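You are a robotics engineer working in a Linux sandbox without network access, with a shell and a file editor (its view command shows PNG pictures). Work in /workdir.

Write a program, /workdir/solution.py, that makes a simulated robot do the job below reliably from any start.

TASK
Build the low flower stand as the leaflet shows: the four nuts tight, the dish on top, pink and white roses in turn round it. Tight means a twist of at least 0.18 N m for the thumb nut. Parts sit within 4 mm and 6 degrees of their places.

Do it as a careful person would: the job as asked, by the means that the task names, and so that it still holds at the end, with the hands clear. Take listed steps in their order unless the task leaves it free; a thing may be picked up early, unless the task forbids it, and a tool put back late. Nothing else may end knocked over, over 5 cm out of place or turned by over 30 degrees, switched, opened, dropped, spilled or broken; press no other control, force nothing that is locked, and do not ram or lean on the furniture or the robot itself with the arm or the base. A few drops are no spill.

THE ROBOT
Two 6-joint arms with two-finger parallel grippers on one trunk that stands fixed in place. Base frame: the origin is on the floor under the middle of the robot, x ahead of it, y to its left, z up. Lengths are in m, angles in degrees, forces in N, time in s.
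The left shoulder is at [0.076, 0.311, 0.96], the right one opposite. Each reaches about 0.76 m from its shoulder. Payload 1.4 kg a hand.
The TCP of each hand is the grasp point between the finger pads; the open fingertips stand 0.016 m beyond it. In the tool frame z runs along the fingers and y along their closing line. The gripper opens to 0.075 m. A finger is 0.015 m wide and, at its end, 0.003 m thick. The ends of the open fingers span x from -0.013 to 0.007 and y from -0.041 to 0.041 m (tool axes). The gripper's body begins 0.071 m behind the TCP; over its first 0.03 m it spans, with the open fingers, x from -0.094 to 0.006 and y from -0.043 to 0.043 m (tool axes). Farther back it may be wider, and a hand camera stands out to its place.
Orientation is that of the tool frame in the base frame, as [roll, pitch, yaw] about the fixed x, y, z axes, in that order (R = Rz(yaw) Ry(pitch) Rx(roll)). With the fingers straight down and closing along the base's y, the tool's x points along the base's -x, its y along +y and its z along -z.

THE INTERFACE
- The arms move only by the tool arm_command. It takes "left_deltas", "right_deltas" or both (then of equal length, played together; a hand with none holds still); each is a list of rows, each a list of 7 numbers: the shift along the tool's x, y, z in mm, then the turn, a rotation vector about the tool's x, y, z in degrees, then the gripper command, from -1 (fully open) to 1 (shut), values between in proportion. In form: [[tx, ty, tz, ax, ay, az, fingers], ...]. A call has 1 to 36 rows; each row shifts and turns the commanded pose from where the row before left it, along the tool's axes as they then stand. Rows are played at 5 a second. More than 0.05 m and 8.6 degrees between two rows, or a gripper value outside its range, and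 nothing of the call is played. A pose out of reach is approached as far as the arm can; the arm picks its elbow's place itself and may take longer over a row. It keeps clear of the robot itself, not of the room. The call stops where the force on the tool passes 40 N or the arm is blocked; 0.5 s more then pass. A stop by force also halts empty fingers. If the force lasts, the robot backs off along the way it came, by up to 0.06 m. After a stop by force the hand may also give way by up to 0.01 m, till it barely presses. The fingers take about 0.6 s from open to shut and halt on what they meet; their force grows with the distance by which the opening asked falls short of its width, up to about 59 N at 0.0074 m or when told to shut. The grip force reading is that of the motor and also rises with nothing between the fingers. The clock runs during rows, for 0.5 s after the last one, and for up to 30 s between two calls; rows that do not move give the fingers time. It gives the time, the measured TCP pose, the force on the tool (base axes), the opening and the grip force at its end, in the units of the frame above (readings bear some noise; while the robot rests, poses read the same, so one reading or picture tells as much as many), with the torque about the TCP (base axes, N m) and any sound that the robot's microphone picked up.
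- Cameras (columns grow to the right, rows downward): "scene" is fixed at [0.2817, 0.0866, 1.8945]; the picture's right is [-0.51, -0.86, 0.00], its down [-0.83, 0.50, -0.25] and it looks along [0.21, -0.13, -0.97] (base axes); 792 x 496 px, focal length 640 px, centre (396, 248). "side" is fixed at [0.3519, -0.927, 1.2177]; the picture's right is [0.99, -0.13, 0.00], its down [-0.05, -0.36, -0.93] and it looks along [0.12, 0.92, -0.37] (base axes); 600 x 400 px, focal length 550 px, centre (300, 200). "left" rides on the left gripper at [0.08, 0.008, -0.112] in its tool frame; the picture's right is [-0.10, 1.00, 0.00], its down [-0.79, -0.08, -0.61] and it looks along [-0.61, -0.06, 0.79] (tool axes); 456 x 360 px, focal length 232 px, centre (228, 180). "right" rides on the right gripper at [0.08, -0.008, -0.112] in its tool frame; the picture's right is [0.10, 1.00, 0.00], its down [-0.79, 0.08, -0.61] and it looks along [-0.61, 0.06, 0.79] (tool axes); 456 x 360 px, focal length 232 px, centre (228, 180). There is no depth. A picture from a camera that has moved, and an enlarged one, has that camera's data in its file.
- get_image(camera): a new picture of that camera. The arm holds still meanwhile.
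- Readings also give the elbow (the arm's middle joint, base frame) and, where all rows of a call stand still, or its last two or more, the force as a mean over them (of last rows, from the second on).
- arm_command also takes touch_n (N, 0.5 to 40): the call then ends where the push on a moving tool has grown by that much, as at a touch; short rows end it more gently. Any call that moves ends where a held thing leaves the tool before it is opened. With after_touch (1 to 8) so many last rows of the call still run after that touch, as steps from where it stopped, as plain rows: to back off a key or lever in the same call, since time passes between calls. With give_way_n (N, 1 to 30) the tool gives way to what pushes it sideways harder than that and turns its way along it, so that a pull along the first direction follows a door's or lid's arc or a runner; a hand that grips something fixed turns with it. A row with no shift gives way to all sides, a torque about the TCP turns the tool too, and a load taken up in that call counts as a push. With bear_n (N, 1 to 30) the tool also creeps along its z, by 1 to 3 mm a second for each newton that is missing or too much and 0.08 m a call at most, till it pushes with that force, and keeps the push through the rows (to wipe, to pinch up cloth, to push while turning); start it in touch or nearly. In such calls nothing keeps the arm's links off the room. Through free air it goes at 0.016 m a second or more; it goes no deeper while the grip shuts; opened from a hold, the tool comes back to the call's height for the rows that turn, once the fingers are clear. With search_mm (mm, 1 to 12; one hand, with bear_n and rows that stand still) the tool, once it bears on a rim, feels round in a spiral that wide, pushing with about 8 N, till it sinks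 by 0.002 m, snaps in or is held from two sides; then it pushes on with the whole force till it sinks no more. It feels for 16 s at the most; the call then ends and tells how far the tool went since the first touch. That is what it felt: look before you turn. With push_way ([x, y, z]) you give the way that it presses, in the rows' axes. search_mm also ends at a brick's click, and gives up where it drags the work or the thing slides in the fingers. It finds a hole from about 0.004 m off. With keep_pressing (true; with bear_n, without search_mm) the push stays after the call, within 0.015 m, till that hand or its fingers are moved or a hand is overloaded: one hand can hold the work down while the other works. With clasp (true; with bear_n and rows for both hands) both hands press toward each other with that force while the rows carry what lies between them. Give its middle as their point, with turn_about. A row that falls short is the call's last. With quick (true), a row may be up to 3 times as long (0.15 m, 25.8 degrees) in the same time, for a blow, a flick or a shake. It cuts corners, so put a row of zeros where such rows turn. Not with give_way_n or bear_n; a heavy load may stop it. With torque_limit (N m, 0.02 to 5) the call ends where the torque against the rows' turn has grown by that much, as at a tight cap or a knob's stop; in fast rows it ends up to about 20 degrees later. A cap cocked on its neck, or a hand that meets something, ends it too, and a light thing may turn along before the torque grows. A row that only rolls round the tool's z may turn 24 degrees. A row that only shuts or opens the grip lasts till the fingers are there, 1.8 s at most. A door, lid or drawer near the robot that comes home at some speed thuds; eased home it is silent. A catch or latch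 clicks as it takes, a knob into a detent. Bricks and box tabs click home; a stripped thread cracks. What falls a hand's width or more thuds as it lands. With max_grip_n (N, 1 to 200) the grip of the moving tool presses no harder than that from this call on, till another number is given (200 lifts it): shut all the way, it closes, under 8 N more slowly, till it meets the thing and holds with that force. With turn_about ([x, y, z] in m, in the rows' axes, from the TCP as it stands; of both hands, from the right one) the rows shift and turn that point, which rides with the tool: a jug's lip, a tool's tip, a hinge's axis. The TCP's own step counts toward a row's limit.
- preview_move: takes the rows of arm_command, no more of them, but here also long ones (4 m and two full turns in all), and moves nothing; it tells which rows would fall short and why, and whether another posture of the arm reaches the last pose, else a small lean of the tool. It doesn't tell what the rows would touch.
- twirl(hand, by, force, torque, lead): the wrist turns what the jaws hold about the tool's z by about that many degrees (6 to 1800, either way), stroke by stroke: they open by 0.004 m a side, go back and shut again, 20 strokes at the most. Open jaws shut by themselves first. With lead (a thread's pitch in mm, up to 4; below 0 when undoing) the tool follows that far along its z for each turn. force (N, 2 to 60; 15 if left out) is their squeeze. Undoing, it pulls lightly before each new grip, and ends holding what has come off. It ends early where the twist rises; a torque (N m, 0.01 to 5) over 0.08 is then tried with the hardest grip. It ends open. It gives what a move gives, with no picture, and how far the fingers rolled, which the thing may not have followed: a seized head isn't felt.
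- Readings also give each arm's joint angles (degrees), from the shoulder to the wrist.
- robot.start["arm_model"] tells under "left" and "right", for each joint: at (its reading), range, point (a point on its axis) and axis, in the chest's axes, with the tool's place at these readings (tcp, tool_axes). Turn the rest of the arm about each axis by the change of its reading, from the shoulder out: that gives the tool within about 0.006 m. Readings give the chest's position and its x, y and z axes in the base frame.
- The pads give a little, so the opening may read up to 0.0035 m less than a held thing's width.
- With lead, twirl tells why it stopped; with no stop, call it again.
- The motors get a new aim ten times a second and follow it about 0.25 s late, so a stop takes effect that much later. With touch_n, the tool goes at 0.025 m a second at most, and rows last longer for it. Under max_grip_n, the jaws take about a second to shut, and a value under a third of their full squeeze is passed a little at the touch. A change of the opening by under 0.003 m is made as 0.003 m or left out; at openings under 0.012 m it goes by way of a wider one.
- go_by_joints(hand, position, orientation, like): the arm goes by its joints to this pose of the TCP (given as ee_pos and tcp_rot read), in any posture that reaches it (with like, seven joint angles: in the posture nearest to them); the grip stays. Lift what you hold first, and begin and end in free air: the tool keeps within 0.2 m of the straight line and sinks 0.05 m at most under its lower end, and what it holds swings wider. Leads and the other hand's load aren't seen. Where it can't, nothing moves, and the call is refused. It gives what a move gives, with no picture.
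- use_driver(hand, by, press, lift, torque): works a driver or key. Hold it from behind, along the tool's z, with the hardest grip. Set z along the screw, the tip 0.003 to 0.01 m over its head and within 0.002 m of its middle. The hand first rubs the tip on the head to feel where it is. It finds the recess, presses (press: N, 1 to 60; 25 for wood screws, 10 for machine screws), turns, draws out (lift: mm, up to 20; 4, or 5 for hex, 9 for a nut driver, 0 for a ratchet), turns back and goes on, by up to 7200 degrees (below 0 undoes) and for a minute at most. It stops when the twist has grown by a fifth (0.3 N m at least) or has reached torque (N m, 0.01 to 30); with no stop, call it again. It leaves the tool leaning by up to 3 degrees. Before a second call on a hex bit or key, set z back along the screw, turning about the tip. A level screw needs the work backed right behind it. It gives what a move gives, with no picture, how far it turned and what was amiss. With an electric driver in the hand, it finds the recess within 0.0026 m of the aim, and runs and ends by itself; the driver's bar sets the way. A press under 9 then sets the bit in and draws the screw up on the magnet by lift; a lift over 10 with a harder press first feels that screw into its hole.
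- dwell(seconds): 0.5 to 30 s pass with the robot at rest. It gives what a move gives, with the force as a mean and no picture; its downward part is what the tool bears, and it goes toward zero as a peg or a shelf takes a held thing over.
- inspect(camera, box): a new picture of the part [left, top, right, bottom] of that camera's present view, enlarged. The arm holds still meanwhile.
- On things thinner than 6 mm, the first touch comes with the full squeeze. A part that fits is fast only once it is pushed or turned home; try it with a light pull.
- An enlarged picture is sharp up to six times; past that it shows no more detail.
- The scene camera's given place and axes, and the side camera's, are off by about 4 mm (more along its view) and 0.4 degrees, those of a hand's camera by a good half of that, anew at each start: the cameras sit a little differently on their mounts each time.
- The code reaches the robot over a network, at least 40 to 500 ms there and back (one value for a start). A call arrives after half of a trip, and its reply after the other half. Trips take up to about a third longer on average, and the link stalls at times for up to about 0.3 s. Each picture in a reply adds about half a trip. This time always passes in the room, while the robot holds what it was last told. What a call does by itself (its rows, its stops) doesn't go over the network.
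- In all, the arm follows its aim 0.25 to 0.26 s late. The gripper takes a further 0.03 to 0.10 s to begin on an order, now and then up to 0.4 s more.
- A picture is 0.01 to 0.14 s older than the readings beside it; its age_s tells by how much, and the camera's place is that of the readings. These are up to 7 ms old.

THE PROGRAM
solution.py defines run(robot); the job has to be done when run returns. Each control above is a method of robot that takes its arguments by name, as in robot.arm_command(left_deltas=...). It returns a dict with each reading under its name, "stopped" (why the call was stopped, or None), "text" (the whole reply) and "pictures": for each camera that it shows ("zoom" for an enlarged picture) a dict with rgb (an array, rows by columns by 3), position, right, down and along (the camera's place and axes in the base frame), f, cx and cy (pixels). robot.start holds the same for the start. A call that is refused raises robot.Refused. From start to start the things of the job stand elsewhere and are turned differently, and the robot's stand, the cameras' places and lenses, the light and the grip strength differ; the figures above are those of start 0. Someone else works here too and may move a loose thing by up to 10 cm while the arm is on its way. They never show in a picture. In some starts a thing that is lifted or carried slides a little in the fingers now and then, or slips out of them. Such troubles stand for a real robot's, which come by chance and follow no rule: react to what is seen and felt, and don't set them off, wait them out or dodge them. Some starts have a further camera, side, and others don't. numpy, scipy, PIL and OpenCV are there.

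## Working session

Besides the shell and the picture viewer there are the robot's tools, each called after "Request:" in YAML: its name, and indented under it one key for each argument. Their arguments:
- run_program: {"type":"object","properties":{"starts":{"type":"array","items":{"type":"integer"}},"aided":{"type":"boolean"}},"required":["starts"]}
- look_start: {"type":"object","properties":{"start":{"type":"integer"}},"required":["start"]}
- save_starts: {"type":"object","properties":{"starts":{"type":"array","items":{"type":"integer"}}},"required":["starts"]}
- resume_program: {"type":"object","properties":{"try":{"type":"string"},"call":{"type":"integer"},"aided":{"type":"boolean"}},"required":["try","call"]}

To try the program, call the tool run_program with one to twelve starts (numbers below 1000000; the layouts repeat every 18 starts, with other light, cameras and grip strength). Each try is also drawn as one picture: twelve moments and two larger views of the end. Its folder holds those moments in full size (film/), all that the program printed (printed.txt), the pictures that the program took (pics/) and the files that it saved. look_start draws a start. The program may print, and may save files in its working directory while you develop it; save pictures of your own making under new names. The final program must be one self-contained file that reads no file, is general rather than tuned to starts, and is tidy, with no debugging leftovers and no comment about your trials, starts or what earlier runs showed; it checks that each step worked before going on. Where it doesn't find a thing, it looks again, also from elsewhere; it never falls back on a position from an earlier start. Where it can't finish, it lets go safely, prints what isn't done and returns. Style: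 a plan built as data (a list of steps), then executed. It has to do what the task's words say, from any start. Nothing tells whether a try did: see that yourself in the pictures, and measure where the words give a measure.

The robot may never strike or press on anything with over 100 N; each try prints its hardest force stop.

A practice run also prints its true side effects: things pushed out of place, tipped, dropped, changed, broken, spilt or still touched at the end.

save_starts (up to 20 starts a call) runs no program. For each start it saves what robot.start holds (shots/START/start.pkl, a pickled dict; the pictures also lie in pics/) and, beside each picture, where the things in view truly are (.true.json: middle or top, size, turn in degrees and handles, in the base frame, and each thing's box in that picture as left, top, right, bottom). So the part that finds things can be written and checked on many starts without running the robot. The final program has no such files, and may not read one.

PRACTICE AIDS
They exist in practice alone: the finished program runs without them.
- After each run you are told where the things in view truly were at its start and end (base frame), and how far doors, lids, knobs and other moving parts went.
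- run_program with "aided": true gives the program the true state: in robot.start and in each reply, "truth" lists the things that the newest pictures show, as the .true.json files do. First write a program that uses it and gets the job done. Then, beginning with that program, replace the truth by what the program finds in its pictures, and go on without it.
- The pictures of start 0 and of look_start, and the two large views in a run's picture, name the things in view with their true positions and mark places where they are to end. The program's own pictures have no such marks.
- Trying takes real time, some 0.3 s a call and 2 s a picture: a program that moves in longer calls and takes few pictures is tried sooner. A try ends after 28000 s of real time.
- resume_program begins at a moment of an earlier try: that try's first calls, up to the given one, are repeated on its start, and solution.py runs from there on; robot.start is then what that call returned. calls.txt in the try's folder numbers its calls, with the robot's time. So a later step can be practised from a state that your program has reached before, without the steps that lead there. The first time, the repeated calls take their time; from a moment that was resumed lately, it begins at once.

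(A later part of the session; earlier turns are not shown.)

```bash
cd /workdir; sed -n 1,240p dev/room.py
```

```text
# ---------------------------------------------------------------- what stands where

ON_TABLE = doubt(5, 4, 0.01, 0.01)
DICE = np.random.default_rng(0)
CONTENTS = {"post rack": ("post", POST_SLOTS), "rose rack": ("rose", ROSE_SLOTS)}


class Room:
    """The things on the table, as the cameras show them."""

    def __init__(self, robot):
        self.robot, self.things, self.tabletop, self.earlier = robot, [], None, []
        self.arms = [Arm(robot, "left"), Arm(robot, "right")]
        self.scene = Body("scene", None, camera_pose(robot.start["pictures"]["scene"]))
        self.lenses = {camera: View(robot.start["pictures"][camera.name], camera)
                       for camera in [self.scene] + [arm.camera for arm in self.arms]}

    def named(self, name):
        return [thing for thing in self.things if thing.name == name]

    def marks(self):
        """The things whose edges are known well enough to measure by."""
        return [thing for thing in self.things if thing.name != "leaflet" and not thing.lost]

    def other(self, arm):
        return self.arms[arm is self.arms[0]]

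    def view(self, camera, points=None, border=12):
        """A new picture, enlarged to these points if there are any."""
        screens = [arm.hand for arm in self.arms] + [arm.links for arm in self.arms if arm.camera is not camera]
        if points is None:
            return View(self.robot.get_image(camera=camera.name)["pictures"][camera.name], camera, screens)
        lens = self.lenses[camera]
        pixels = np.clip(lens.project(np.array(points)), 0, lens.size)
        half = lens.size / 2 * np.clip(((np.ptp(pixels, axis=0) + 2 * border) / lens.size).max(), 1 / 6, 1)
        middle = np.clip((pixels.min(0) + pixels.max(0)) / 2, half, lens.size - half)
        box = np.round(np.concatenate([middle - half, middle + half])).astype(int).tolist()
        return View(self.robot.inspect(camera=camera.name, box=box)["pictures"]["zoom"], camera, screens)

    def close_up(self, camera, things, border=12):
        return self.view(camera, np.vstack([apply(thing.T, thing.shape.surface) for thing in things]), border)

    def family(self, thing):
        return [body for body in self.things if thing in body.lineage()]

    def add(self, name):
        thing = Body(name, SHAPES[name], upright((0, 0, 0)))
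        part, slots = CONTENTS.get(name, (None, []))
        self.things += [thing] + [Body(part, SHAPES[part], upright(slot), thing) for slot in slots]
        return thing

    def outlined(self, thing):
        """A thing and what rides on it, but for the roses, whose petals have no set outline."""
        return [body for body in self.family(thing) if body is thing or body.name != "rose"]

    def find(self, thing, view, where=True):
        """Look for a thing that stands on the table. Returns whether it was found."""
        family, first, results = self.family(thing), thing.T, []
        for score, thing.T in spot(view, thing.name, [body for body in self.things if body not in family], where):
            turns = (0,) if thing.name == "nut" else range(-20, 25, 5) if thing.name == "dish" else (-3, 0, 3)
            seen, found = seek(view, thing, ON_TABLE, self.outlined(thing), self.things, view.pixels(10 * MM, thing.p),
                               [spun(thing.T, turn) for turn in turns], 2)
            results.append((score + found / (seen + 1) * (0.3 if thing.name == "nut" else 1), thing.T))
        score, T = max(results, key=lambda result: result[0], default=(0, None))
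        LOG('find', thing.name, np.round([r[0] for r in results], 2))
        thing.lost = score < (0.85 if thing.name == "nut" else 1.15)
        thing.T = first if thing.lost else T
        return not thing.lost

    def survey(self):
        """Find everything on the table, and the scene camera's height over the table with it."""
        view, given, self.things = self.view(self.scene), self.scene.p, []
        for name in ["dish", "base", "plate", "rose rack", "post rack"] + 4 * ["nut"]:
            self.find(self.add(name), view)
        loose = [thing for thing in self.things if not thing.holder]
        if sum(thing.lost for thing in loose) > 5:
            raise Trouble("the kit is not to be seen")
        middle = np.mean([thing.p for thing in loose if thing.name != "nut" and not thing.lost], axis=0)
        if not self.find(self.add("leaflet"), view, (norm(GRID) > norm(middle[:2])) & (norm(GRID - middle[:2]) < 0.5)):
            self.things.pop()
        for thing in [thing for thing in loose if thing.lost]:
            if not any(self.find(thing, other) for other in self.look_round(middle, [(55, 0.45), (40, 0.45)])):
                raise Trouble(f"the {thing.name} is not to be seen")
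        self.park_both()
        views = [self.close_up(self.scene, self.family(thing)) for thing in loose if thing.name != "nut"]
        views.append(self.close_up(self.scene, self.named("nut")))
        free = {self.scene: doubt(4, 0.4, height=20), **{thing: ON_TABLE for thing in loose}}
        counts = fit(views, [thing for thing in self.marks() if thing.name != "rose"], self.things, free, (6, 4, 3, 2, 1.5, 1.2))
        LOG('survey', [(t.name, tally(counts, body=t)) for t in loose], (self.scene.p - given) / MM)
        SHOW('survey', views, self.things)
        for arm in self.arms:
            arm.errors[11] += (self.scene.p - given)[2] / 2
        self.sort_roses()
        self.tabletop = ConvexHull(np.vstack([apply(t.T, t.shape.surface)[:, :2] for t in self.marks()])).equations
        self.earlier = [view.smooth, view.smooth]

    def sort_roses(self):
        """The four reddest roses are the pink ones."""
        roses = self.named("rose")
        view, crown = self.close_up(self.scene, roses), np.pad(circle(9, 12), ((0, 0), (0, 1)), constant_values=54) * MM
        colours = np.array([np.median(view.colours(view.project(apply(rose.T, crown))), axis=0) for rose in roses])
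        redness = (colours[:, 0] - colours[:, 1]) / colours.sum(1)
        LOG('redness', redness * 100)
        for rose, value in zip(roses, redness):
            rose.tint = "pink" if value > np.median(redness) else "white"

    def review(self):
        """Find anew the things that are no longer where they were."""
        view = self.view(self.scene)
        missing = [thing for thing in self.things if not (thing.holder or thing.name == "leaflet" or self.still_there(view, thing))]
        if missing:
            self.park_both()
            view = self.view(self.scene)
        for thing in missing:
            if not (self.still_there(view, thing) or (self.search if thing.name in RESTS else self.find_again)(view, thing)):
                LOG('MISSING', thing.name, thing.lost)
                if thing.lost:
                    raise Trouble(f"a {thing.name} is nowhere to be seen")
        self.earlier[1:] = [view.smooth]

    def still_there(self, view, thing):
        """Whether a thing shows where it was, in this picture or a closer one, or too little of that place shows."""
        seat, family = thing.seat, self.outlined(thing)
        for reaches in () if thing.lost else ((1.5, 1.2), (7, 5, 3, 2, 1.5, 1.2)):
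            seen, found = tally(fit([self.close_up(self.scene, family) if reaches[2:] else view], family, self.things,
                                    {thing: doubt(1.5, 0.4, 0.01, 0.01)}, reaches))
            thing.seat = seat
            if reaches[2:]: LOG('  closer', thing.name, found, seen)
            if (reaches[2:] and seen < 30) or (seen >= 30 and found > 0.5 * seen):
                return True
        return False

    def find_again(self, view, thing):
        """Look for the base or a rack, with what it holds, near where it was."""
        before, family = thing.T, self.outlined(thing)
        guesses = [min((spun(T, turn) for turn in range(0, 360, LOOKS[thing.name][2])), key=lambda T: norm(twist_to(before, T)))
                   for _, T in spot(view, thing.name, [], norm(GRID - thing.p[:2]) < 0.16)]
        seek(view, thing, doubt(50, 15, 0.01, 0.01), family, self.things, view.pixels(0.11, thing.p),
             guesses + [spun(before, turn) for turn in range(-30, 31, 3)], 4)
        seen, found = tally(fit([self.close_up(self.scene, family)], family, self.things, {thing: ON_TABLE}, (6, 4, 3, 2, 1.5, 1.2)))
        LOG('FIND AGAIN', thing.name, twist_to(before, thing.T) / U, found, seen)
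        if found < max(40, 0.55 * seen):
            thing.T = before
        return thing.T is not before

    def search(self, view, part):
        """Look for a loose part where the scene has changed, and then by its colour from both hands."""
        if self.search_in(view, np.min([norm(view.smooth - earlier) for earlier in self.earlier], axis=0), part, []):
            return True
        base = self.named("base")[0]
        for other in self.look_round(base.p, [(25, 0.33), (50, 0.4)]) if part.lost else ():
            tinted = 100 * ramp(np.ptp(other.smooth, axis=2) / (other.smooth.mean(2) + 10), 0.3, 0.6)
            if self.search_in(other, tinted, part, [thing for thing in self.things if thing not in (base, part)]):
                return True
        return False

    def search_in(self, view, oddness, part, known):
        """Look for a part at the oddest places of the picture that these known things don't cover."""
        grid = np.stack(np.meshgrid(*(np.arange(2, n, 4) for n in view.size)), -1)
        ground = view.on_level(grid, TABLE + 1 * MM).reshape(-1, 3)
        open_ground = (norm(ground[:, :2] - part.p[:2]) < 0.45) & view.shows(ground, known, -1)
        mask = cv2.resize(open_ground.reshape(grid.shape[:2]).astype(np.float32), oddness.shape[::-1])
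        size = view.pixels(part.shape.size, np.append(part.p[:2], TABLE))
        oddness = cv2.GaussianBlur((np.minimum(oddness, 100) * mask).astype(np.float32), (0, 0), size / 2.5)
        before, results = part.T, []
        while len(results) < 6 and oddness.max() > 10 and max((share for share, _ in results), default=0) < 0.8:
            pixel = cv2.minMaxLoc(oddness)[3]
            cv2.circle(oddness, pixel, int(1.3 * size), 0, -1)
            results.append(self.identify(view, pixel, part))
        share, T = max(results, key=lambda result: result[0], default=(0, None))
        LOG('SEARCH', part.name, view.camera.name, np.round([r[0] for r in results], 2), None if T is None else (T[:3, 3].round(3), round(lean_of(T) / DEG)))
        part.T, part.lost = (T, False) if share > 0.55 else (before, part.lost)
        return share > 0.55

    def identify(self, view, pixel, part):
        """How well the part, in any way that it rests, matches what shows at that pixel; and its pose there."""
        others, shape = [thing for thing in self.things if thing is not part and not thing.lost], part.shape
        ray = np.linspace(view.camera.p, view.on_level(pixel, TABLE), 800)
        blocked = np.min([thing.shape.clearance(apply(inv(thing.T), ray), 0.01) for thing in others], axis=0) < 0
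        floor = ray[np.argmax(blocked), 2] if blocked.any() else TABLE
        middle = view.on_level(pixel, floor + np.ptp(shape.surface[:, 2]) / 2 * (shape.size < 0.09))
        closer = self.view(view.camera, middle + 1.9 * shape.size * FACETS)
        spins = range(0, {"plate": 90, "dish": 45}.get(part.name, 1), 6)
        results = [(0.0, None)]
        for level, lean in itertools.product({floor, TABLE} if shape.size > 0.05 else [floor], RESTS[part.name]):
            for bearing in range(0, 360 if lean % 180 else 1, 30):
                guesses = [shape.rested(rot(UP * (bearing + turn) * DEG) @ rot((0, lean * DEG, 0)) @ rot(UP * spin * DEG),
                                        np.append(middle[:2], level)) for turn in ((0, -10, 10) if lean else (0,)) for spin in spins]
                part.T = guesses[0]
                unsure = doubt(30, 8, 0.1 * shape.size / MM, 6) if lean else doubt(30, 8, 0.01, 0.01)
                seen, found = seek(closer, part, unsure, [part], self.things, closer.pixels(0.7 * shape.size, middle), guesses, 1 if lean else 3)
                points = apply(part.T, shape.surface)
                if found > 15 and min(thing.shape.clearance(apply(inv(thing.T), points), 0.01).min() for thing in others) > -5 * MM:
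                    results.append((found / (seen + 4) - 0.04 * (lean > 0), part.T))
        LOG('  identify', pixel, round(floor - TABLE, 3), [(round(r[0], 2), round(lean_of(r[1]) / DEG)) for r in sorted(results[1:], key=lambda r: -r[0])[:5]])
        if results[1:]: part.T = max(results, key=lambda r: r[0])[1]; SHOW('identify', [closer], [part], self.things)
        return max(results, key=lambda result: result[0])

    def free_places(self, part):
        """Poses on the table with room round them for the part, the handiest for both arms first."""
        spots = np.pad(GRID[::13, ::13].reshape(-1, 2), ((0, 0), (0, 1)), constant_values=TABLE + 0.01)
        spots = spots[(spots[:, :2] @ self.tabletop[:, :2].T + self.tabletop[:, 2]).max(1) < -0.015 - part.shape.size / 2]
        needed = max(part.shape.size + 0.015, 0.05)
        for thing in self.things:
            if thing is not part:
                spots = spots[thing.shape.clearance(apply(inv(thing.T), spots), needed) > needed]
        spots = sorted(spots, key=lambda p: max(norm(p - arm.chain.origin) for arm in self.arms))
        return [upright((x, y, TABLE)) for x, y, _ in spots]

    def has_slid(self, arm):
        """Find from the other hand whether the held part has slid or swung in the fingers, and how far."""
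        part, helper, seat = arm.held, self.other(arm), arm.held.seat
        points, drops = apply(part.T, part.shape.surface), np.arange(0, arm.slide + 0.012, 0.01)
        view = self.view(helper.camera, np.vstack([points, points - drops[-1] * UP]), 25)
        best = (0, seat)
        if self.lock(helper, view):
            for unsure, swings, slides, gain in ((doubt(2, 2), [0], [0], 1), (doubt(2, 2, 20), [0], drops, 1.03),
                                                 (doubt(8, 2, 20, 10), range(-42, 43, 6), drops, 1.15)):
                part.seat = seat
                guesses = [shifted(arm.hand.T @ pose(rot((0, swing * DEG, 0)), np.zeros(3)) @ seat, -slide * UP)
                           for swing in swings for slide in slides]
                seen, found = seek(view, part, unsure, [part], self.things, view.pixels(7 * MM, part.p), guesses, 6)
                LOG('  slid?', found, seen, twist_to(arm.hand.T @ seat, part.T) / U)
                if found > gain * best[0] + 4 and (found > 0.55 * seen or gain == 1):
                    best = (found, seat if gain == 1 else part.seat)
        part.seat = best[1]
        if part.seat is not seat: LOG('SLID', twist_to(arm.hand.T @ seat, part.T) / U); SHOW('slid', [view], [part], self.things)
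        helper.hand.T = helper.pose_at(helper.q)
        return part.seat is not seat

    def lock(self, arm, view):
        """Lay the things on their edges in a picture of the hand's camera by moving the hand. Returns whether they do."""
        targets = [thing for thing in self.marks() if not any(a.hand in thing.lineage() for a in self.arms)]
        first, best = arm.hand.T, (0, 0, arm.hand.T, arm.hand_doubt())
        for covariance in (arm.hand_doubt(), 2 * arm.hand_doubt() + doubt(6, 1.2)):
            arm.hand.T, unsure = first, math.sqrt(np.trace(covariance[3:, 3:]))
            guesses = [first] + [nudged(first, twist) for twist in
                                 DICE.multivariate_normal(np.zeros(6), covariance, 80 if unsure > 1.2 * DEG else 0)]
```

```bash
cd /workdir; sed -n 240,470p dev/room.py
```

```text
                                 DICE.multivariate_normal(np.zeros(6), covariance, 80 if unsure > 1.2 * DEG else 0)]
            seen, found = seek(view, arm.hand, covariance, targets, self.things, view.f * (0.02 + 2 * unsure), guesses, 5)
            LOG('lock', arm.side, seen, found, twist_to(first, arm.hand.T) / U)
            if found > 1.2 * best[1] + 10:
                best = (seen, found, arm.hand.T, covariance)
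            if found > 0.65 * seen:
                break
        seen, found, arm.hand.T, covariance = best
        if found < max(25, 0.45 * seen):
            arm.hand.T = first
            return False
        arm.doubt[12:, 12:] += covariance - arm.hand_doubt()
        return True

    def look(self, arms, points=None, free=None):
        """Fit the hands and the free things to pictures of these points. Returns the edge counts."""
        views, free = {arm: self.view(arm.camera, points) for arm in arms}, free or {}
        first = {**{arm.hand: arm.hand.seat for arm in arms}, **{thing: thing.seat for thing in free}}
        views = {arm: view for arm, view in views.items() if self.lock(arm, view)}
        if not views:
            return {}
        for thing, covariance in free.items():
            for view in views.values():
                reach = view.pixels(2 * MM + 2 * math.sqrt(covariance[0, 0]), thing.p)
                seek(view, thing, covariance, self.family(thing), self.things, reach)
        counts = fit(views.values(), self.marks(), self.things, {**{arm.hand: arm.hand_doubt() for arm in views}, **free},
                     (4, 3, 2, 1.5, 1.2, 1), first)
        LOG('look', [(t.name, [tally(counts, v, t) for v in views.values()], twist_to(t.T @ inv(t.seat) @ first[t], t.T) / U) for t in free])
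        SHOW('look', views.values(), self.marks(), self.things)
        for arm in views:
            arm.learn()
        return counts

    def viewpoints(self, arm, middle, rises, distances):
        """Hand poses within reach from which the arm's camera shows that point beside the fingers."""
        for bearing, rise, far, turn in itertools.product(range(-180, 180, 15), rises, distances, (0, -25, 25)):
            T = hand((bearing + turn) * DEG, (70 - rise) * DEG, np.zeros(3))
            eye = middle + far * (math.sin(rise * DEG) * UP - math.cos(rise * DEG) * heading(bearing * DEG))
            T = shifted(T, eye - (T @ arm.camera.seat)[:3, 3])
            if arm.chain.leeway(arm.chain.angles(T)) > 8 * DEG:
                yield T

    def share_in_sight(self, arm, T, points):
        """The share of these points that the arm's camera would show with its hand at T."""
        view, other = copy.copy(self.lenses[arm.camera]), self.other(arm)
        view.camera, view.screens = Body("", None, T @ arm.camera.seat), [other.hand, other.links, Body("", arm.hand.shape, T)]
        return view.shows(points + 0.015 * unit(view.camera.p - points), self.things, 25).mean()

    def go_to_first(self, arm, poses, gap=0.045):
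        """Take the hand to the first of these poses that is free and has a clear way."""
        for T in poses:
            q = arm.solve(T)
            if self.clearance(arm, [q], arm.opening, beyond=gap + 0.005)[0] > gap and self.route(arm, q):
                self.travel(arm, T)
                return True
        return False

    def glance(self, arm, middle, rise, far):
        """Look with a hand at the things round that point, from so far off and up. Returns the edge counts."""
        points = np.array([apply(thing.T, thing.shape.bounds[0]) for thing in self.marks() if not thing.holder]
                          + [middle + 1.3 * socket + UP * SOCKET_TOP for socket in 2 * SOCKETS])
        poses = sorted(self.viewpoints(arm, middle, [rise], [far]),
                       key=lambda T: 0.3 * norm(arm.chain.angles(T)[4:]) - self.share_in_sight(arm, T, points))
        if self.go_to_first(arm, poses, 0.06):
            return tally(self.look([arm]))
        self.park(self.other(arm))
        return 0, 0

    def look_round(self, middle, stances):
        """Pictures of the things round that point from each hand, at each (rise, distance)."""
        for (rise, far), arm in itertools.product(stances, self.arms):
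            self.park(self.other(arm))
            if self.glance(arm, middle, rise, far)[1]:
                yield self.view(arm.camera)

    def calibrate(self, arm):
        """Learn where the hand truly is from looks at the base, till two of them have matched well."""
        good = 0
        for rise, far in ((55, 0.42), (38, 0.38), (50, 0.36), (30, 0.42), (62, 0.36), (42, 0.46)):
            seen, found = self.glance(arm, self.named("base")[0].p, rise, far)
            good += found > max(150, 0.62 * seen)
            if good == 2:
                return
        raise Trouble(f"the {arm.side} hand's camera does not find the things")

    def find_fingers(self, arm):
        """Find how the camera sits on the hand from the outline of the open fingers."""
        fingers = Body("fingers", arm.hand.shape, arm.hand.T)
        view = self.view(arm.camera, apply(arm.hand.T, [(0, y, z) for y in (-0.05, 0.05) for z in (-0.03, 0.02)]))
        view.screens, first = [], arm.camera.seat
        guesses = [arm.camera.T @ upright(UP * step * MM) for step in (0, -3, 3, -6, 6)]
        seen, found = seek(view, arm.camera, doubt(2.5, 0.15), [fingers], [], 0.06 * view.f, guesses, 3)
        LOG('fingers', arm.side, seen, found, twist_to(first, arm.camera.seat) / U)
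        SHOW('fingers', [view], [fingers], [])
        if found < 0.5 * seen:
            arm.camera.seat = first
        return found >= 0.5 * seen

    def clearance(self, arm, qs, opening, ignore=(), load=True, beyond=0.03, slack=False):
        """For each joint pose, how far the arm and its load keep from the table, the things and the other arm."""
        local = gripper_shape(round(opening / MM)).surface
        if load and arm.held:
            surface = arm.held.shape.surface
            local = np.vstack([local, apply(arm.held.seat, np.vstack([surface, surface[surface[:, 2] < arm.slide] - arm.slide * UP]))])
        balls = [[rows[3:] for rows in arm.balls(q)] for q in qs]
        points = np.vstack([np.vstack([apply(arm.pose_at(q), local), middles]) for q, (middles, _) in zip(qs, balls)])
        radii = np.tile(np.concatenate([np.zeros(len(local)), balls[0][1]]), len(qs))
        if slack:
            radii[np.tile(np.pad(local[:, 2] > -0.012, (0, len(balls[0][1]))), len(qs))] = -8 * MM
        gap = points[:, 2] - TABLE - radii
        other = self.other(arm)
        for body in self.things + other.bodies + [TRUNK]:
            if body not in ignore and arm.hand not in body.lineage():
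                middle, radius = body.shape.bounds
                near = np.flatnonzero(norm(points - apply(body.T, middle)) < radius + radii + beyond)
                if len(near):
                    found = body.shape.clearance(apply(inv(body.T), points[near]), radii[near] + beyond) - radii[near]
                    gap[near] = np.minimum(gap[near], found - (0.01 if body in other.bodies else 0))
        return np.minimum(gap.reshape(len(qs), -1).min(1), beyond)

    def route(self, arm, goal):
        """Joint poses from the present one to the goal that keep clear of everything, or None."""
        def leg(a, b):
            return list(np.linspace(a, b, int(np.abs(b - a).max() / (3.5 * DEG)) + 2))

        def clear_part(path):
            tips = np.array([arm.chain.tool(q)[:2, 3] for q in path])
            needed = np.min([gap - 3 * MM + 0.2 * norm(tips - tip) for gap, tip in ends], 0).clip(max=0.022)
            return path[:np.argmin(np.append(self.clearance(arm, path, arm.opening) >= needed, False))]

        def clear(path):
            return len(clear_part(path)) == len(path)

        def drawn(q, height, back):
            T = arm.pose_at(q)
            step = UP * height - T[:3, 2] * back
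            way = [arm.solve(shifted(T, s * step)) for s in np.linspace(0, 1, int(norm(step) / 0.02) + 2)]
            return clear_part([q] + list(itertools.takewhile(lambda step: arm.chain.leeway(step) > 3 * DEG, way[1:])))

        def shortened(path):
            for end in range(len(path) - 1, 3, -3):
                if clear(leg(path[0], path[end])):
                    return leg(path[0], path[end])[:-1] + shortened(path[end:])
            return path[:3] + shortened(path[3:]) if path[3:] else path

        def low_ways():
            """Ways on which a load stays near the table till it has to rise."""
            for share, rise, over in itertools.product((0.85, 0.7, 0.55, 0.4), (0.01, 0.04), (0.01, 0.04)):
                T, up = arm.pose_at(arm.q + share * (goal - arm.q)), drawn(arm.q, rise, 0)
                shaft = [arm.solve(shifted(T, UP * (z - T[2, 3]))) for z in np.linspace(low + rise, high + over, 10)]
                if min(arm.chain.leeway(q) for q in shaft) > 3 * DEG:
                    yield up + leg(up[-1], shaft[0]) + shaft + leg(shaft[-1], goal)

        ends = [(self.clearance(arm, [q], arm.opening)[0], arm.chain.tool(q)[:2, 3]) for q in (arm.q, goal)]
        if ends[1][0] < 0:
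            return None
        low, high, trees = min(arm.hand.p[2], arm.pose_at(goal)[2, 3]), arm.pose_at(goal)[2, 3], ([], [])
        for path in filter(clear, low_ways()) if arm.held and high > low + 0.1 else ():
            LOG('route low', arm.side, np.array([arm.chain.tool(q)[:3, 3] for q in path[::len(path) // 6]]).round(2).tolist())
            return path
        for rise, back in itertools.product((0, 0.04, 0.08, 0.12, 0.17, 0.23, 0.3), (0, 0.04)):
            for tree, q in zip(trees, (arm.q, goal)):
                tree.append(drawn(q, max(low + rise - arm.pose_at(q)[2, 3], 0.02 * (rise > 0)), back))
            up, down = trees[0][-1], trees[1][-1]
            if clear(leg(up[-1], down[-1])):
                LOG('route', arm.side, rise, back, np.array([e[0] for e in ends]) / MM)
                return up + leg(up[-1], down[-1]) + down[::-1]
        for attempt in range(600):
            aim = arm.q + DICE.random() * (goal - arm.q) + DICE.normal([0, -0.25, 0, 0, 0, 0], [0.3, 0.4, 0.4, 0.4, 0.3, 0.2])
            if arm.chain.leeway(aim) > 4 * DEG:
                for tree in trees[::(-1) ** attempt]:
                    branch = min(tree, key=lambda branch: norm((branch[-1] - aim) * [3, 3, 2, 1, 1, 0.5]))
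                    tree.append(branch + clear_part(leg(branch[-1], aim)))
                    aim = tree[-1][-1]
                if np.allclose(trees[0][-1][-1], trees[1][-1][-1]):
                    LOG('route by search', arm.side, attempt)
                    return shortened(trees[0][-1] + trees[1][-1][::-1])
        return None

    def travel(self, arm, T):
        """Take the hand to T by a clear way, for which the other arm makes room if need be."""
        if arm.chain.leeway(arm.solve(T)) < 0:
            raise Trouble(f"the {arm.side} arm does not reach there")
        other = self.other(arm)
        for _ in range(4):
            arm.get_in_step(anyway=True)
            path = self.route(arm, arm.solve(T))
            if path is None and not other.held and not self.parked(other):
                self.park(other)
            elif path is None:
                break
            elif not arm.follow(path) and norm(arm.hand.p - T[:3, 3]) < 0.02:
                return
        raise Trouble(f"the {arm.side} arm finds no clear way")

    def parked(self, arm):
        return norm(twist_to(arm.hand.T, arm.rest)) < 0.1

    def park(self, arm):
        """Take an empty hand out of the way and out of the scene camera's view of the table."""
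        if not (arm.held or self.parked(arm)):
            self.travel(arm, arm.rest)

    def park_both(self):
        for arm in self.arms:
            self.park(arm)

    def watch(self, arm, points):
        """Set the other arm where its camera shows the points from across the line of the arm's own."""
        helper, middle = self.other(arm), np.mean(points, axis=0)
        own = unit(middle - arm.camera.p)
        points = np.vstack([points, arm.held.p + np.outer(np.linspace(-0.01, 0.02, 12), UP)])

        def merit(T):
            sight = middle - apply(T, helper.camera.seat[:3, 3])
            return 2 * self.share_in_sight(helper, T, points) + 1 - abs(own @ unit(sight)) - 1.2 * norm(sight)

        now = merit(helper.hand.T) if self.clearance(helper, [helper.q], helper.opening)[0] > 0.02 else -9
        options = sorted(((merit(T), T) for T in self.viewpoints(helper, middle, (12, 22, 32), (0.24, 0.32, 0.42))),
                         key=lambda option: -option[0])
        LOG('watch', round(now, 2), round(options[0][0], 2))
        self.go_to_first(helper, [T for value, T in options if value > now + 0.2])
```

```bash
cd /workdir; sed -n 1,320p dev/work.py
```

```text
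# ---------------------------------------------------------------- taking and placing

# Where on the fingers (tool x, z) the part's axis lies and how high on the part (mm), its width there and
# the opening to come with (mm), the squeeze and the part's weight (N), the tilts that may be used (degrees),
# the angle after which the part looks the same (degrees), how far it is lifted free, and how far it can
# slide in the fingers without leaving them (mm).
Grip = collections.namedtuple("Grip", "pinch height width opening squeeze weight tilts period lift slide")
STEP = 7.5
AZIMUTHS = np.arange(0, 360, STEP)
GRIPS = {
    "post": Grip((0, 3), 82, 12, 30, 59, 0.6, range(61, 77, 3), 90, 98, 50),
    "plate": Grip((6, 13), 7, 36, 56, 59, 2.7, range(35, 56, 3), 90, 35, 8),
    "nut": Grip((6, 14), 5, 25, 42, 25, 0.7, range(30, 56, 5), STEP, 25, 0),
    "dish": Grip((0, 3), 92, 40, 55, 30, 2.6, range(45, 76, 5), 45, 30, 0),
    "rose": Grip((0, 6), 47, 38, 50, 15, 0.1, range(40, 76, 5), STEP, 35, 0),
}
FALLEN = {
    "post": GRIPS["post"]._replace(pinch=(-2, 13), tilts=range(61, 121, 6)),
    "nut": GRIPS["nut"]._replace(pinch=(0, 10), height=7, tilts=range(-54, 140, 8)),
    "rose": GRIPS["rose"]._replace(tilts=range(40, 140, 8)),
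}


def hold(grip, azimuth, tilt):
    """The hand's pose in the frame of the part that it holds, from angles in degrees."""
    R = hand(azimuth * DEG, tilt * DEG, np.zeros(3))[:3, :3]
    return pose(R, (UP * grip.height - R @ (grip.pinch[0], 0, grip.pinch[1])) * MM)


def backed(T, distance):
    return shifted(T, -distance * T[:3, 2])


def around(p, radius, low, high):
    return p + np.array([(a * radius, b * radius, z) for a, b in CORNERS for z in (low, high)])


def astray(part):
    """Whether a part is loose, but doesn't stand on the table."""
    return not part.holder and (lean_of(part.T) > 3 * DEG or part.p[2] > TABLE + 2 * MM)


def release_pose(part, place, grasp):
    """The pose in which a part is let go at a place. On the table it lies, or leans as far as the hand needs."""
    if place[2, 3] > TABLE + 1 * MM:
        return place
    tilt = math.atan2(-grasp[2, 0], -grasp[2, 2]) / DEG
    lean = tilt - np.clip(tilt - RESTS[part.name][0], -25, 48 if part.name in FALLEN else 80)
    return part.shape.rested(place[:3, :3] @ rot(grasp[:3, 1] * lean * DEG), place[:3, 3] + UP * 3 * MM * (abs(lean) > 1))


class Handling:
    """Chooses how to hold parts, takes them, and brings them to a pose."""

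    def __init__(self, room):
        self.room = room
        self.whim = 0.0  # how much chance has a say in the choice of a grasp, so that a new try differs from the last

    def ease(self, arm, part, H, opening):
        """How easily the hand gets to H, where it holds the part, and away: 0 or less if not at all."""
        grip, room = GRIPS[part.name], self.room
        lifted = shifted(H, UP * grip.lift * MM)
        if any(arm.chain.leeway(arm.chain.angles(X)) < 0 for X in (H, lifted)):
            return -1.0
        qs = [arm.solve(X) for X in (H, backed(H, 0.02), backed(H, 0.05), lifted)]
        leeway = min(arm.chain.leeway(q) for q in qs)
        if leeway < 2 * DEG:
            return -1.0
        gap = room.clearance(arm, qs, opening * MM, [part] + room.other(arm).bodies, False,
                             slack=grip.height < 10 or H[2, 3] < TABLE + 0.025).min()
        ease = min(gap / (10 * MM), leeway / (12 * DEG), 1.0) + 0.1 * gap / 0.03 + 0.1 * leeway
        return ease * DICE.uniform(1 - self.whim, 1) if gap > 0 else -1.0

    def arcs(self, arm, nut, place, grasp):
        """From each azimuth, how many degrees a hand with this grasp can turn a nut at that place clockwise."""
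        qs = {i: arm.solve(spun(place, azimuth) @ grasp) for i, azimuth in enumerate(AZIMUTHS)}
        qs = {i: q for i, q in qs.items() if arm.chain.leeway(q) > 4 * DEG}
        free = np.zeros(len(AZIMUTHS), bool)
        if qs:
            free[list(qs)] = self.room.clearance(arm, list(qs.values()), 46 * MM, [nut] + self.room.other(arm).bodies,
                                                 False, 0.012, True) > 6 * MM
        return STEP * np.array([min(np.argmin(np.roll(free, -i - 1)[::-1]) - 1, 20) for i in range(len(free))])

    def placings(self, arm, part, place, grasp, turns):
        """How easily a hand with this grasp holds the part at the place, turned by each of these angles."""
        eases = np.array([self.ease(arm, part, release_pose(part, spun(place, turn), grasp) @ grasp, GRIPS[part.name].width + 10)
                          for turn in turns])
        if part.name == "nut" and place[2, 3] > TABLE + 0.1:
            return np.minimum(1.5 * eases, self.arcs(arm, part, place, grasp) / 150)
        return eases

    def choose(self, arm, part, T, place):
        """The easiest grasp that takes the part from T to the place, after its ease."""
        usual, best = GRIPS[part.name], (-1.0, None)
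        grip = FALLEN.get(part.name, usual) if lean_of(T) > 45 * DEG else usual
        azimuths = AZIMUTHS[AZIMUTHS % (90 if part.name == "post" else STEP) == 0]
        for tilt in grip.tilts:
            liking, grasps = 1 - 0.008 * abs(tilt - usual.tilts[0]), [hold(grip, azimuth, tilt) for azimuth in azimuths]
            taking = np.array([self.ease(arm, part, T @ grasp, grip.opening) for grasp in grasps])
            if taking.max() * liking > max(best[0], 0):
                placing = self.placings(arm, part, place, grasps[0], azimuths)
                placing = np.array([placing[(azimuths - azimuth) % grip.period == 0].max() for azimuth in azimuths])
                eases = liking * np.minimum(taking, placing) * (0.8 + 0.2 * np.maximum(taking, placing).clip(0, 1))
                best = max(best, (eases.max(), grasps[np.argmax(eases)]), key=lambda option: option[0])
        return best

    def handiest(self, parts, place):
        """Of all ways to bring one of these parts to the place: the best one's ease, grasp, arm and part."""
        options = []
        for arm, part in sorted(itertools.product(self.room.arms, parts), key=lambda pair: norm(pair[0].chain.origin - pair[1].p)):
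            options.append((*self.choose(arm, part, part.T, place), arm, part))
            if options[-1][0] > 0.5 + self.whim:
                break
        return max(options, key=lambda option: option[0])

    def facing(self, arm, place):
        """The held part's pose at the place, turned by whole periods to where the arm holds it most easily, or None."""
        turns, grasp = np.arange(0, 360, GRIPS[arm.held.name].period), inv(arm.held.seat)
        eases = self.placings(arm, arm.held, place, grasp, turns)
        return release_pose(arm.held, spun(place, turns[np.argmax(eases)]), grasp) if eases.max() > 0 else None

    def holding(self):
        return next((arm for arm in self.room.arms if arm.held), None)

    def fetch(self, parts, place):
        """Get one of these parts into a hand that can bring it to the place. Returns the arm and the part's goal."""
        parts = list(filter(astray, parts)) or parts
        for _ in range(5):
            arm = self.holding()
            if not arm:
                ease, grasp, arm, part = self.handiest(parts, place)
                LOG('fetch', part.name, arm.side, round(ease, 2), part.p, None if grasp is None else round(math.atan2(-grasp[2, 0], -grasp[2, 2]) / DEG))
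                if ease <= 0:
                    self.relay(parts, place)
                    continue
                self.take(arm, part, grasp)
            goal = self.facing(arm, place)
            if goal is not None:
                return arm, goal
            self.relay([arm.held], place)
        raise Trouble(f"no arm can bring a {parts[0].name} to its place")

    def relay(self, parts, place=None):
        """Set one of these parts down on the table, where an arm can take it on to the place."""
        room, arm = self.room, self.holding()
        for T in room.free_places(parts[0])[:24:2]:
            if place is None or RESTS[parts[0].name][0] or any(self.choose(taker, parts[0], T, place)[0] > 0.1 for taker in room.arms):
                if not self.holding():
                    ease, grasp, arm, part = self.handiest(parts, T)
                    if ease <= 0:
                        continue
                    LOG('relay grasp', arm.side, round(ease, 2), round(math.atan2(-grasp[2, 0], -grasp[2, 2]) / DEG))
                    self.take(arm, part, grasp)
                goal = self.facing(arm, T)
                if goal is not None:
                    LOG('RELAY', arm.held.name, goal[:3, 3], round(lean_of(goal) / DEG))
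                    return self.set_down(arm, goal)
        raise Trouble(f"no arm can bring a {parts[0].name} to its place")

    def set_down(self, arm, goal):
        """Let the held part down on the table, and see where it has come to rest."""
        room, part = self.room, arm.held
        room.travel(arm, shifted(goal, UP * (0.02 + arm.slide * max(goal[2, 2], 0))) @ inv(part.seat))
        room.look([arm], None, {part: doubt(2, 2)})
        self.sink(arm, goal, 1.0)
        self.let_go(arm, None)
        part.lost = True
        room.review()

    def grip(self, arm, part, grasp):
        """Close in on a part by the hand's own camera, and shut the fingers on it."""
        room, grip = self.room, GRIPS[part.name]
        arm.open_to(grip.opening * MM)
        room.travel(arm, backed(part.T @ grasp, 0.05))
        rack = part.holder if part.holder and part.holder.name in CONTENTS else part
        free = {rack: doubt(3, 4, 3, 3) if astray(part) else doubt(2, 1, 0.01, 0.01)}
        free.setdefault(part, doubt(0.7, 1, 0.01, 0.5))
        for distance in (0.015, 0):
            counts = room.look([arm], around(np.append((part.T @ grasp)[:2, 3] if astray(part) else part.p[:2], part.p[2]), 0.06, 0, 0.1), free)
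            seen, found = np.sum([tally(counts, body=body) for body in room.family(rack)], axis=0)
            if found < max(10, 0.4 * seen):
                raise Trouble(f"the {part.name} is not where it was")
            arm.glide(backed(part.T @ grasp, distance))
        arm.settle(part.T @ grasp, 1.5 * MM)
        LOG('settle miss', twist_to(arm.hand.T, part.T @ grasp) / U, arm.trim / DEG)
        arm.shut(grip.squeeze)
        LOG('shut', arm.opening, arm.reply[arm.side + '_gripper_force'], twist_to(arm.hand.T, part.T @ grasp) / U)
        if abs(arm.opening - (grip.width - 1) * MM) > 4 * MM:
            raise Trouble(f"the {part.name} is not between the fingers")
        part.T = shifted(part.T, -arm.hand.T[:3, 1] * apply(inv(arm.hand.T), apply(part.T, UP * grip.height * MM))[1])
        arm.carry(part, grip)

    def take(self, arm, part, grasp):
        self.grip(arm, part, grasp)
        arm.glide(shifted(arm.hand.T, UP * GRIPS[part.name].lift * MM), 0.006)
        LOG('lifted', arm.opening, arm.reply[arm.side + '_gripper_force'])

    def sight(self, arm, points, unsure=1.0):
        """Measure the held part against the stand round these points, from both hands. Returns whether it shows."""
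        room = self.room
        counts = room.look([arm, room.other(arm)], points, {arm.held: doubt(1.2 * unsure, unsure)})
        seen, found = np.sum([tally(counts, body=body) for body in room.outlined(room.named("base")[0])], axis=0)
        if found < 0.35 * seen:
            raise Trouble("the stand is not where it was")
        seen, found = tally(counts, body=arm.held)
        return found > max(12, 0.5 * seen)

    def check_hold(self, arm, points):
        """See how the held part lies in the fingers."""
        shows = self.sight(arm, points, 2)
        if not (self.sight(arm, points, 2) if self.room.has_slid(arm) else shows):
            raise Trouble(f"the {arm.held.name} is not seen in the fingers")

    def fits(self, arm, T):
        """Whether the arm can hold its part at T."""
        q = arm.solve(T @ inv(arm.held.seat))
        return arm.chain.leeway(q) > 2 * DEG and self.room.clearance(arm, [q], arm.opening, load=False, slack=True)[0] > 2 * MM

    def carry(self, arm, T, points):
        """Bring the held part to T, high enough to clear the stand had it slid, with the other hand's camera on these points."""
        self.room.travel(arm, shifted(T, UP * arm.slide) @ inv(arm.held.seat))
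        self.room.watch(arm, points)
        self.check_hold(arm, points)
        if arm.slide > 0.02 and self.fits(arm, T):
            arm.glide(T @ inv(arm.held.seat))
            self.room.watch(arm, points)
            self.check_hold(arm, points)

    def hover(self, arm, T, points, within):
        """Bring the held part to T, in free air, by what both hands' cameras show."""
        part = arm.held
        if not self.fits(arm, T):
            raise Trouble(f"the {part.name} lies badly in the fingers")
        arm.glide(T @ inv(part.seat), 0.005)
        for _ in range(5):
            arm.settle(T @ inv(part.seat), within, 3, part.seat)
            self.sight(arm, points)
            miss = twist_to(part.T, T)
            LOG('hover', miss / U, arm.trim / DEG)
            if norm(miss[:2]) < 1.3 * within and abs(miss[2]) < 3.5 * MM and norm(miss[3:]) < 1.3 * DEG:
                return
        if norm(miss[:2]) > 3 * within or abs(miss[2]) > 7 * MM:
            raise Trouble(f"the {part.name} does not come to rest over its place")

    def press(self, arm, steps):
        """Go through (part pose, force) steps, pushing at the held part's foot."""
        seat = arm.held.seat
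        if arm.bear([(T @ inv(seat), force) for T, force in steps], seat[:3, 3]):
            raise Trouble(f"the {arm.held.name} met something")

    def sink(self, arm, goal, force):
        """Let the held part down to its goal, press it home, and ease off."""
        part = arm.held
        heights = np.linspace(part.p[2] - goal[2, 3], 0, int(abs(part.p[2] - goal[2, 3]) / (3 * MM)) + 2)
        self.press(arm, [(shifted(goal, UP * z), -1.0 * UP) for z in heights] + [(goal, -force * s * UP) for s in (0.6, 1, 1, 1, 1)])
        LOG('sunk', twist_to(goal, part.T) / U)
        arm.load = 0.0
        self.press(arm, [(shifted(goal, UP * (part.p[2] - goal[2, 3])), -force * s * UP) for s in (0.6, 0.3, 0.1, 0.1, 0.1)])

    def dips(self, arm, mouth):
        """Whether the held part goes past this pose under the lightest of pushes."""
        self.press(arm, [(shifted(mouth, -UP * depth * MM), np.zeros(3)) for depth in (-2, 0, 1, 2, 3, 4, 5, 6, 7, 8, 9, 9, 9)])
        LOG('dipped', twist_to(mouth, arm.held.T) / U)
        return arm.held.p[2] < mouth[2, 3] - 4 * MM

    def sits(self, part, goal, leniency=1.0):
        miss = twist_to(goal, part.T) / leniency
        LOG('sits', part.name, miss * leniency / U)
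        return norm(miss[:2]) < 2.5 * MM and -3.5 * MM < miss[2] < 1.8 * MM and norm(miss[3:5]) < 2.5 * DEG

    def raise_to(self, arm, T, points):
        """After a miss, lift the held part straight up to the height of T."""
        arm.load = GRIPS[arm.held.name].weight
        for _ in range(2):
            arm.glide(shifted(arm.hand.T, UP * max(T[2, 3] - arm.held.p[2], 0)), 0.005)
            self.check_hold(arm, points)
            if arm.held.p[2] > T[2, 3] - 5 * MM:
                break

    def lower(self, arm, goal, height, points, force):
        """Let the held part down from that height onto its goal. A part that a miss would upset is tried lightly first."""
        part, mouth = arm.held, shifted(goal, UP * height)
        for aside in [np.zeros(3)] * 2 + [1.1 * MM * heading(angle * DEG) for angle in (0, 120, 240)]:
            self.hover(arm, shifted(mouth, aside + UP * 4 * MM), points, 1.0 * MM)
            if part.name != "rose" or self.dips(arm, shifted(mouth, aside)):
                self.sink(arm, goal, force)
                if self.sight(arm, points) and self.sits(part, goal):
                    return
            self.raise_to(arm, shifted(mouth, UP * 0.009), points)
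        raise Trouble(f"the {part.name} does not go onto its place")

    def let_go(self, arm, holder):
        width = GRIPS[arm.held.name].width
        arm.release(holder)
        arm.open_to((width + 10) * MM)
        arm.glide(backed(arm.hand.T, 0.05))

    def withdraw(self):
        """Take both hands clear of the things, and the empty ones out of the way."""
        room = self.room
        for arm in sorted(room.arms, key=lambda arm: room.clearance(arm, [arm.q], arm.opening)[0]):
            arm.trim, arm.load = np.zeros(6), GRIPS[arm.held.name].weight if arm.held else 0.0
            arm.get_in_step(anyway=True)
            if not arm.held and arm.opening > WIDE * (1 - arm.fingers) / 2 + 1.5 * MM:
                arm.open_to(arm.opening + 10 * MM)
            if room.clearance(arm, [arm.q], arm.opening)[0] < 5 * MM:
                arm.glide(shifted(arm.hand.T, UP * GRIPS[arm.held.name].lift * MM) if arm.held else backed(arm.hand.T, 0.04))
            room.park(arm)


# ---------------------------------------------------------------- the steps of the leaflet

class Builder(Handling):
    """Each step leaves alone what is done already, so that it can be tried again."""

    sockets = ()

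    @property
```

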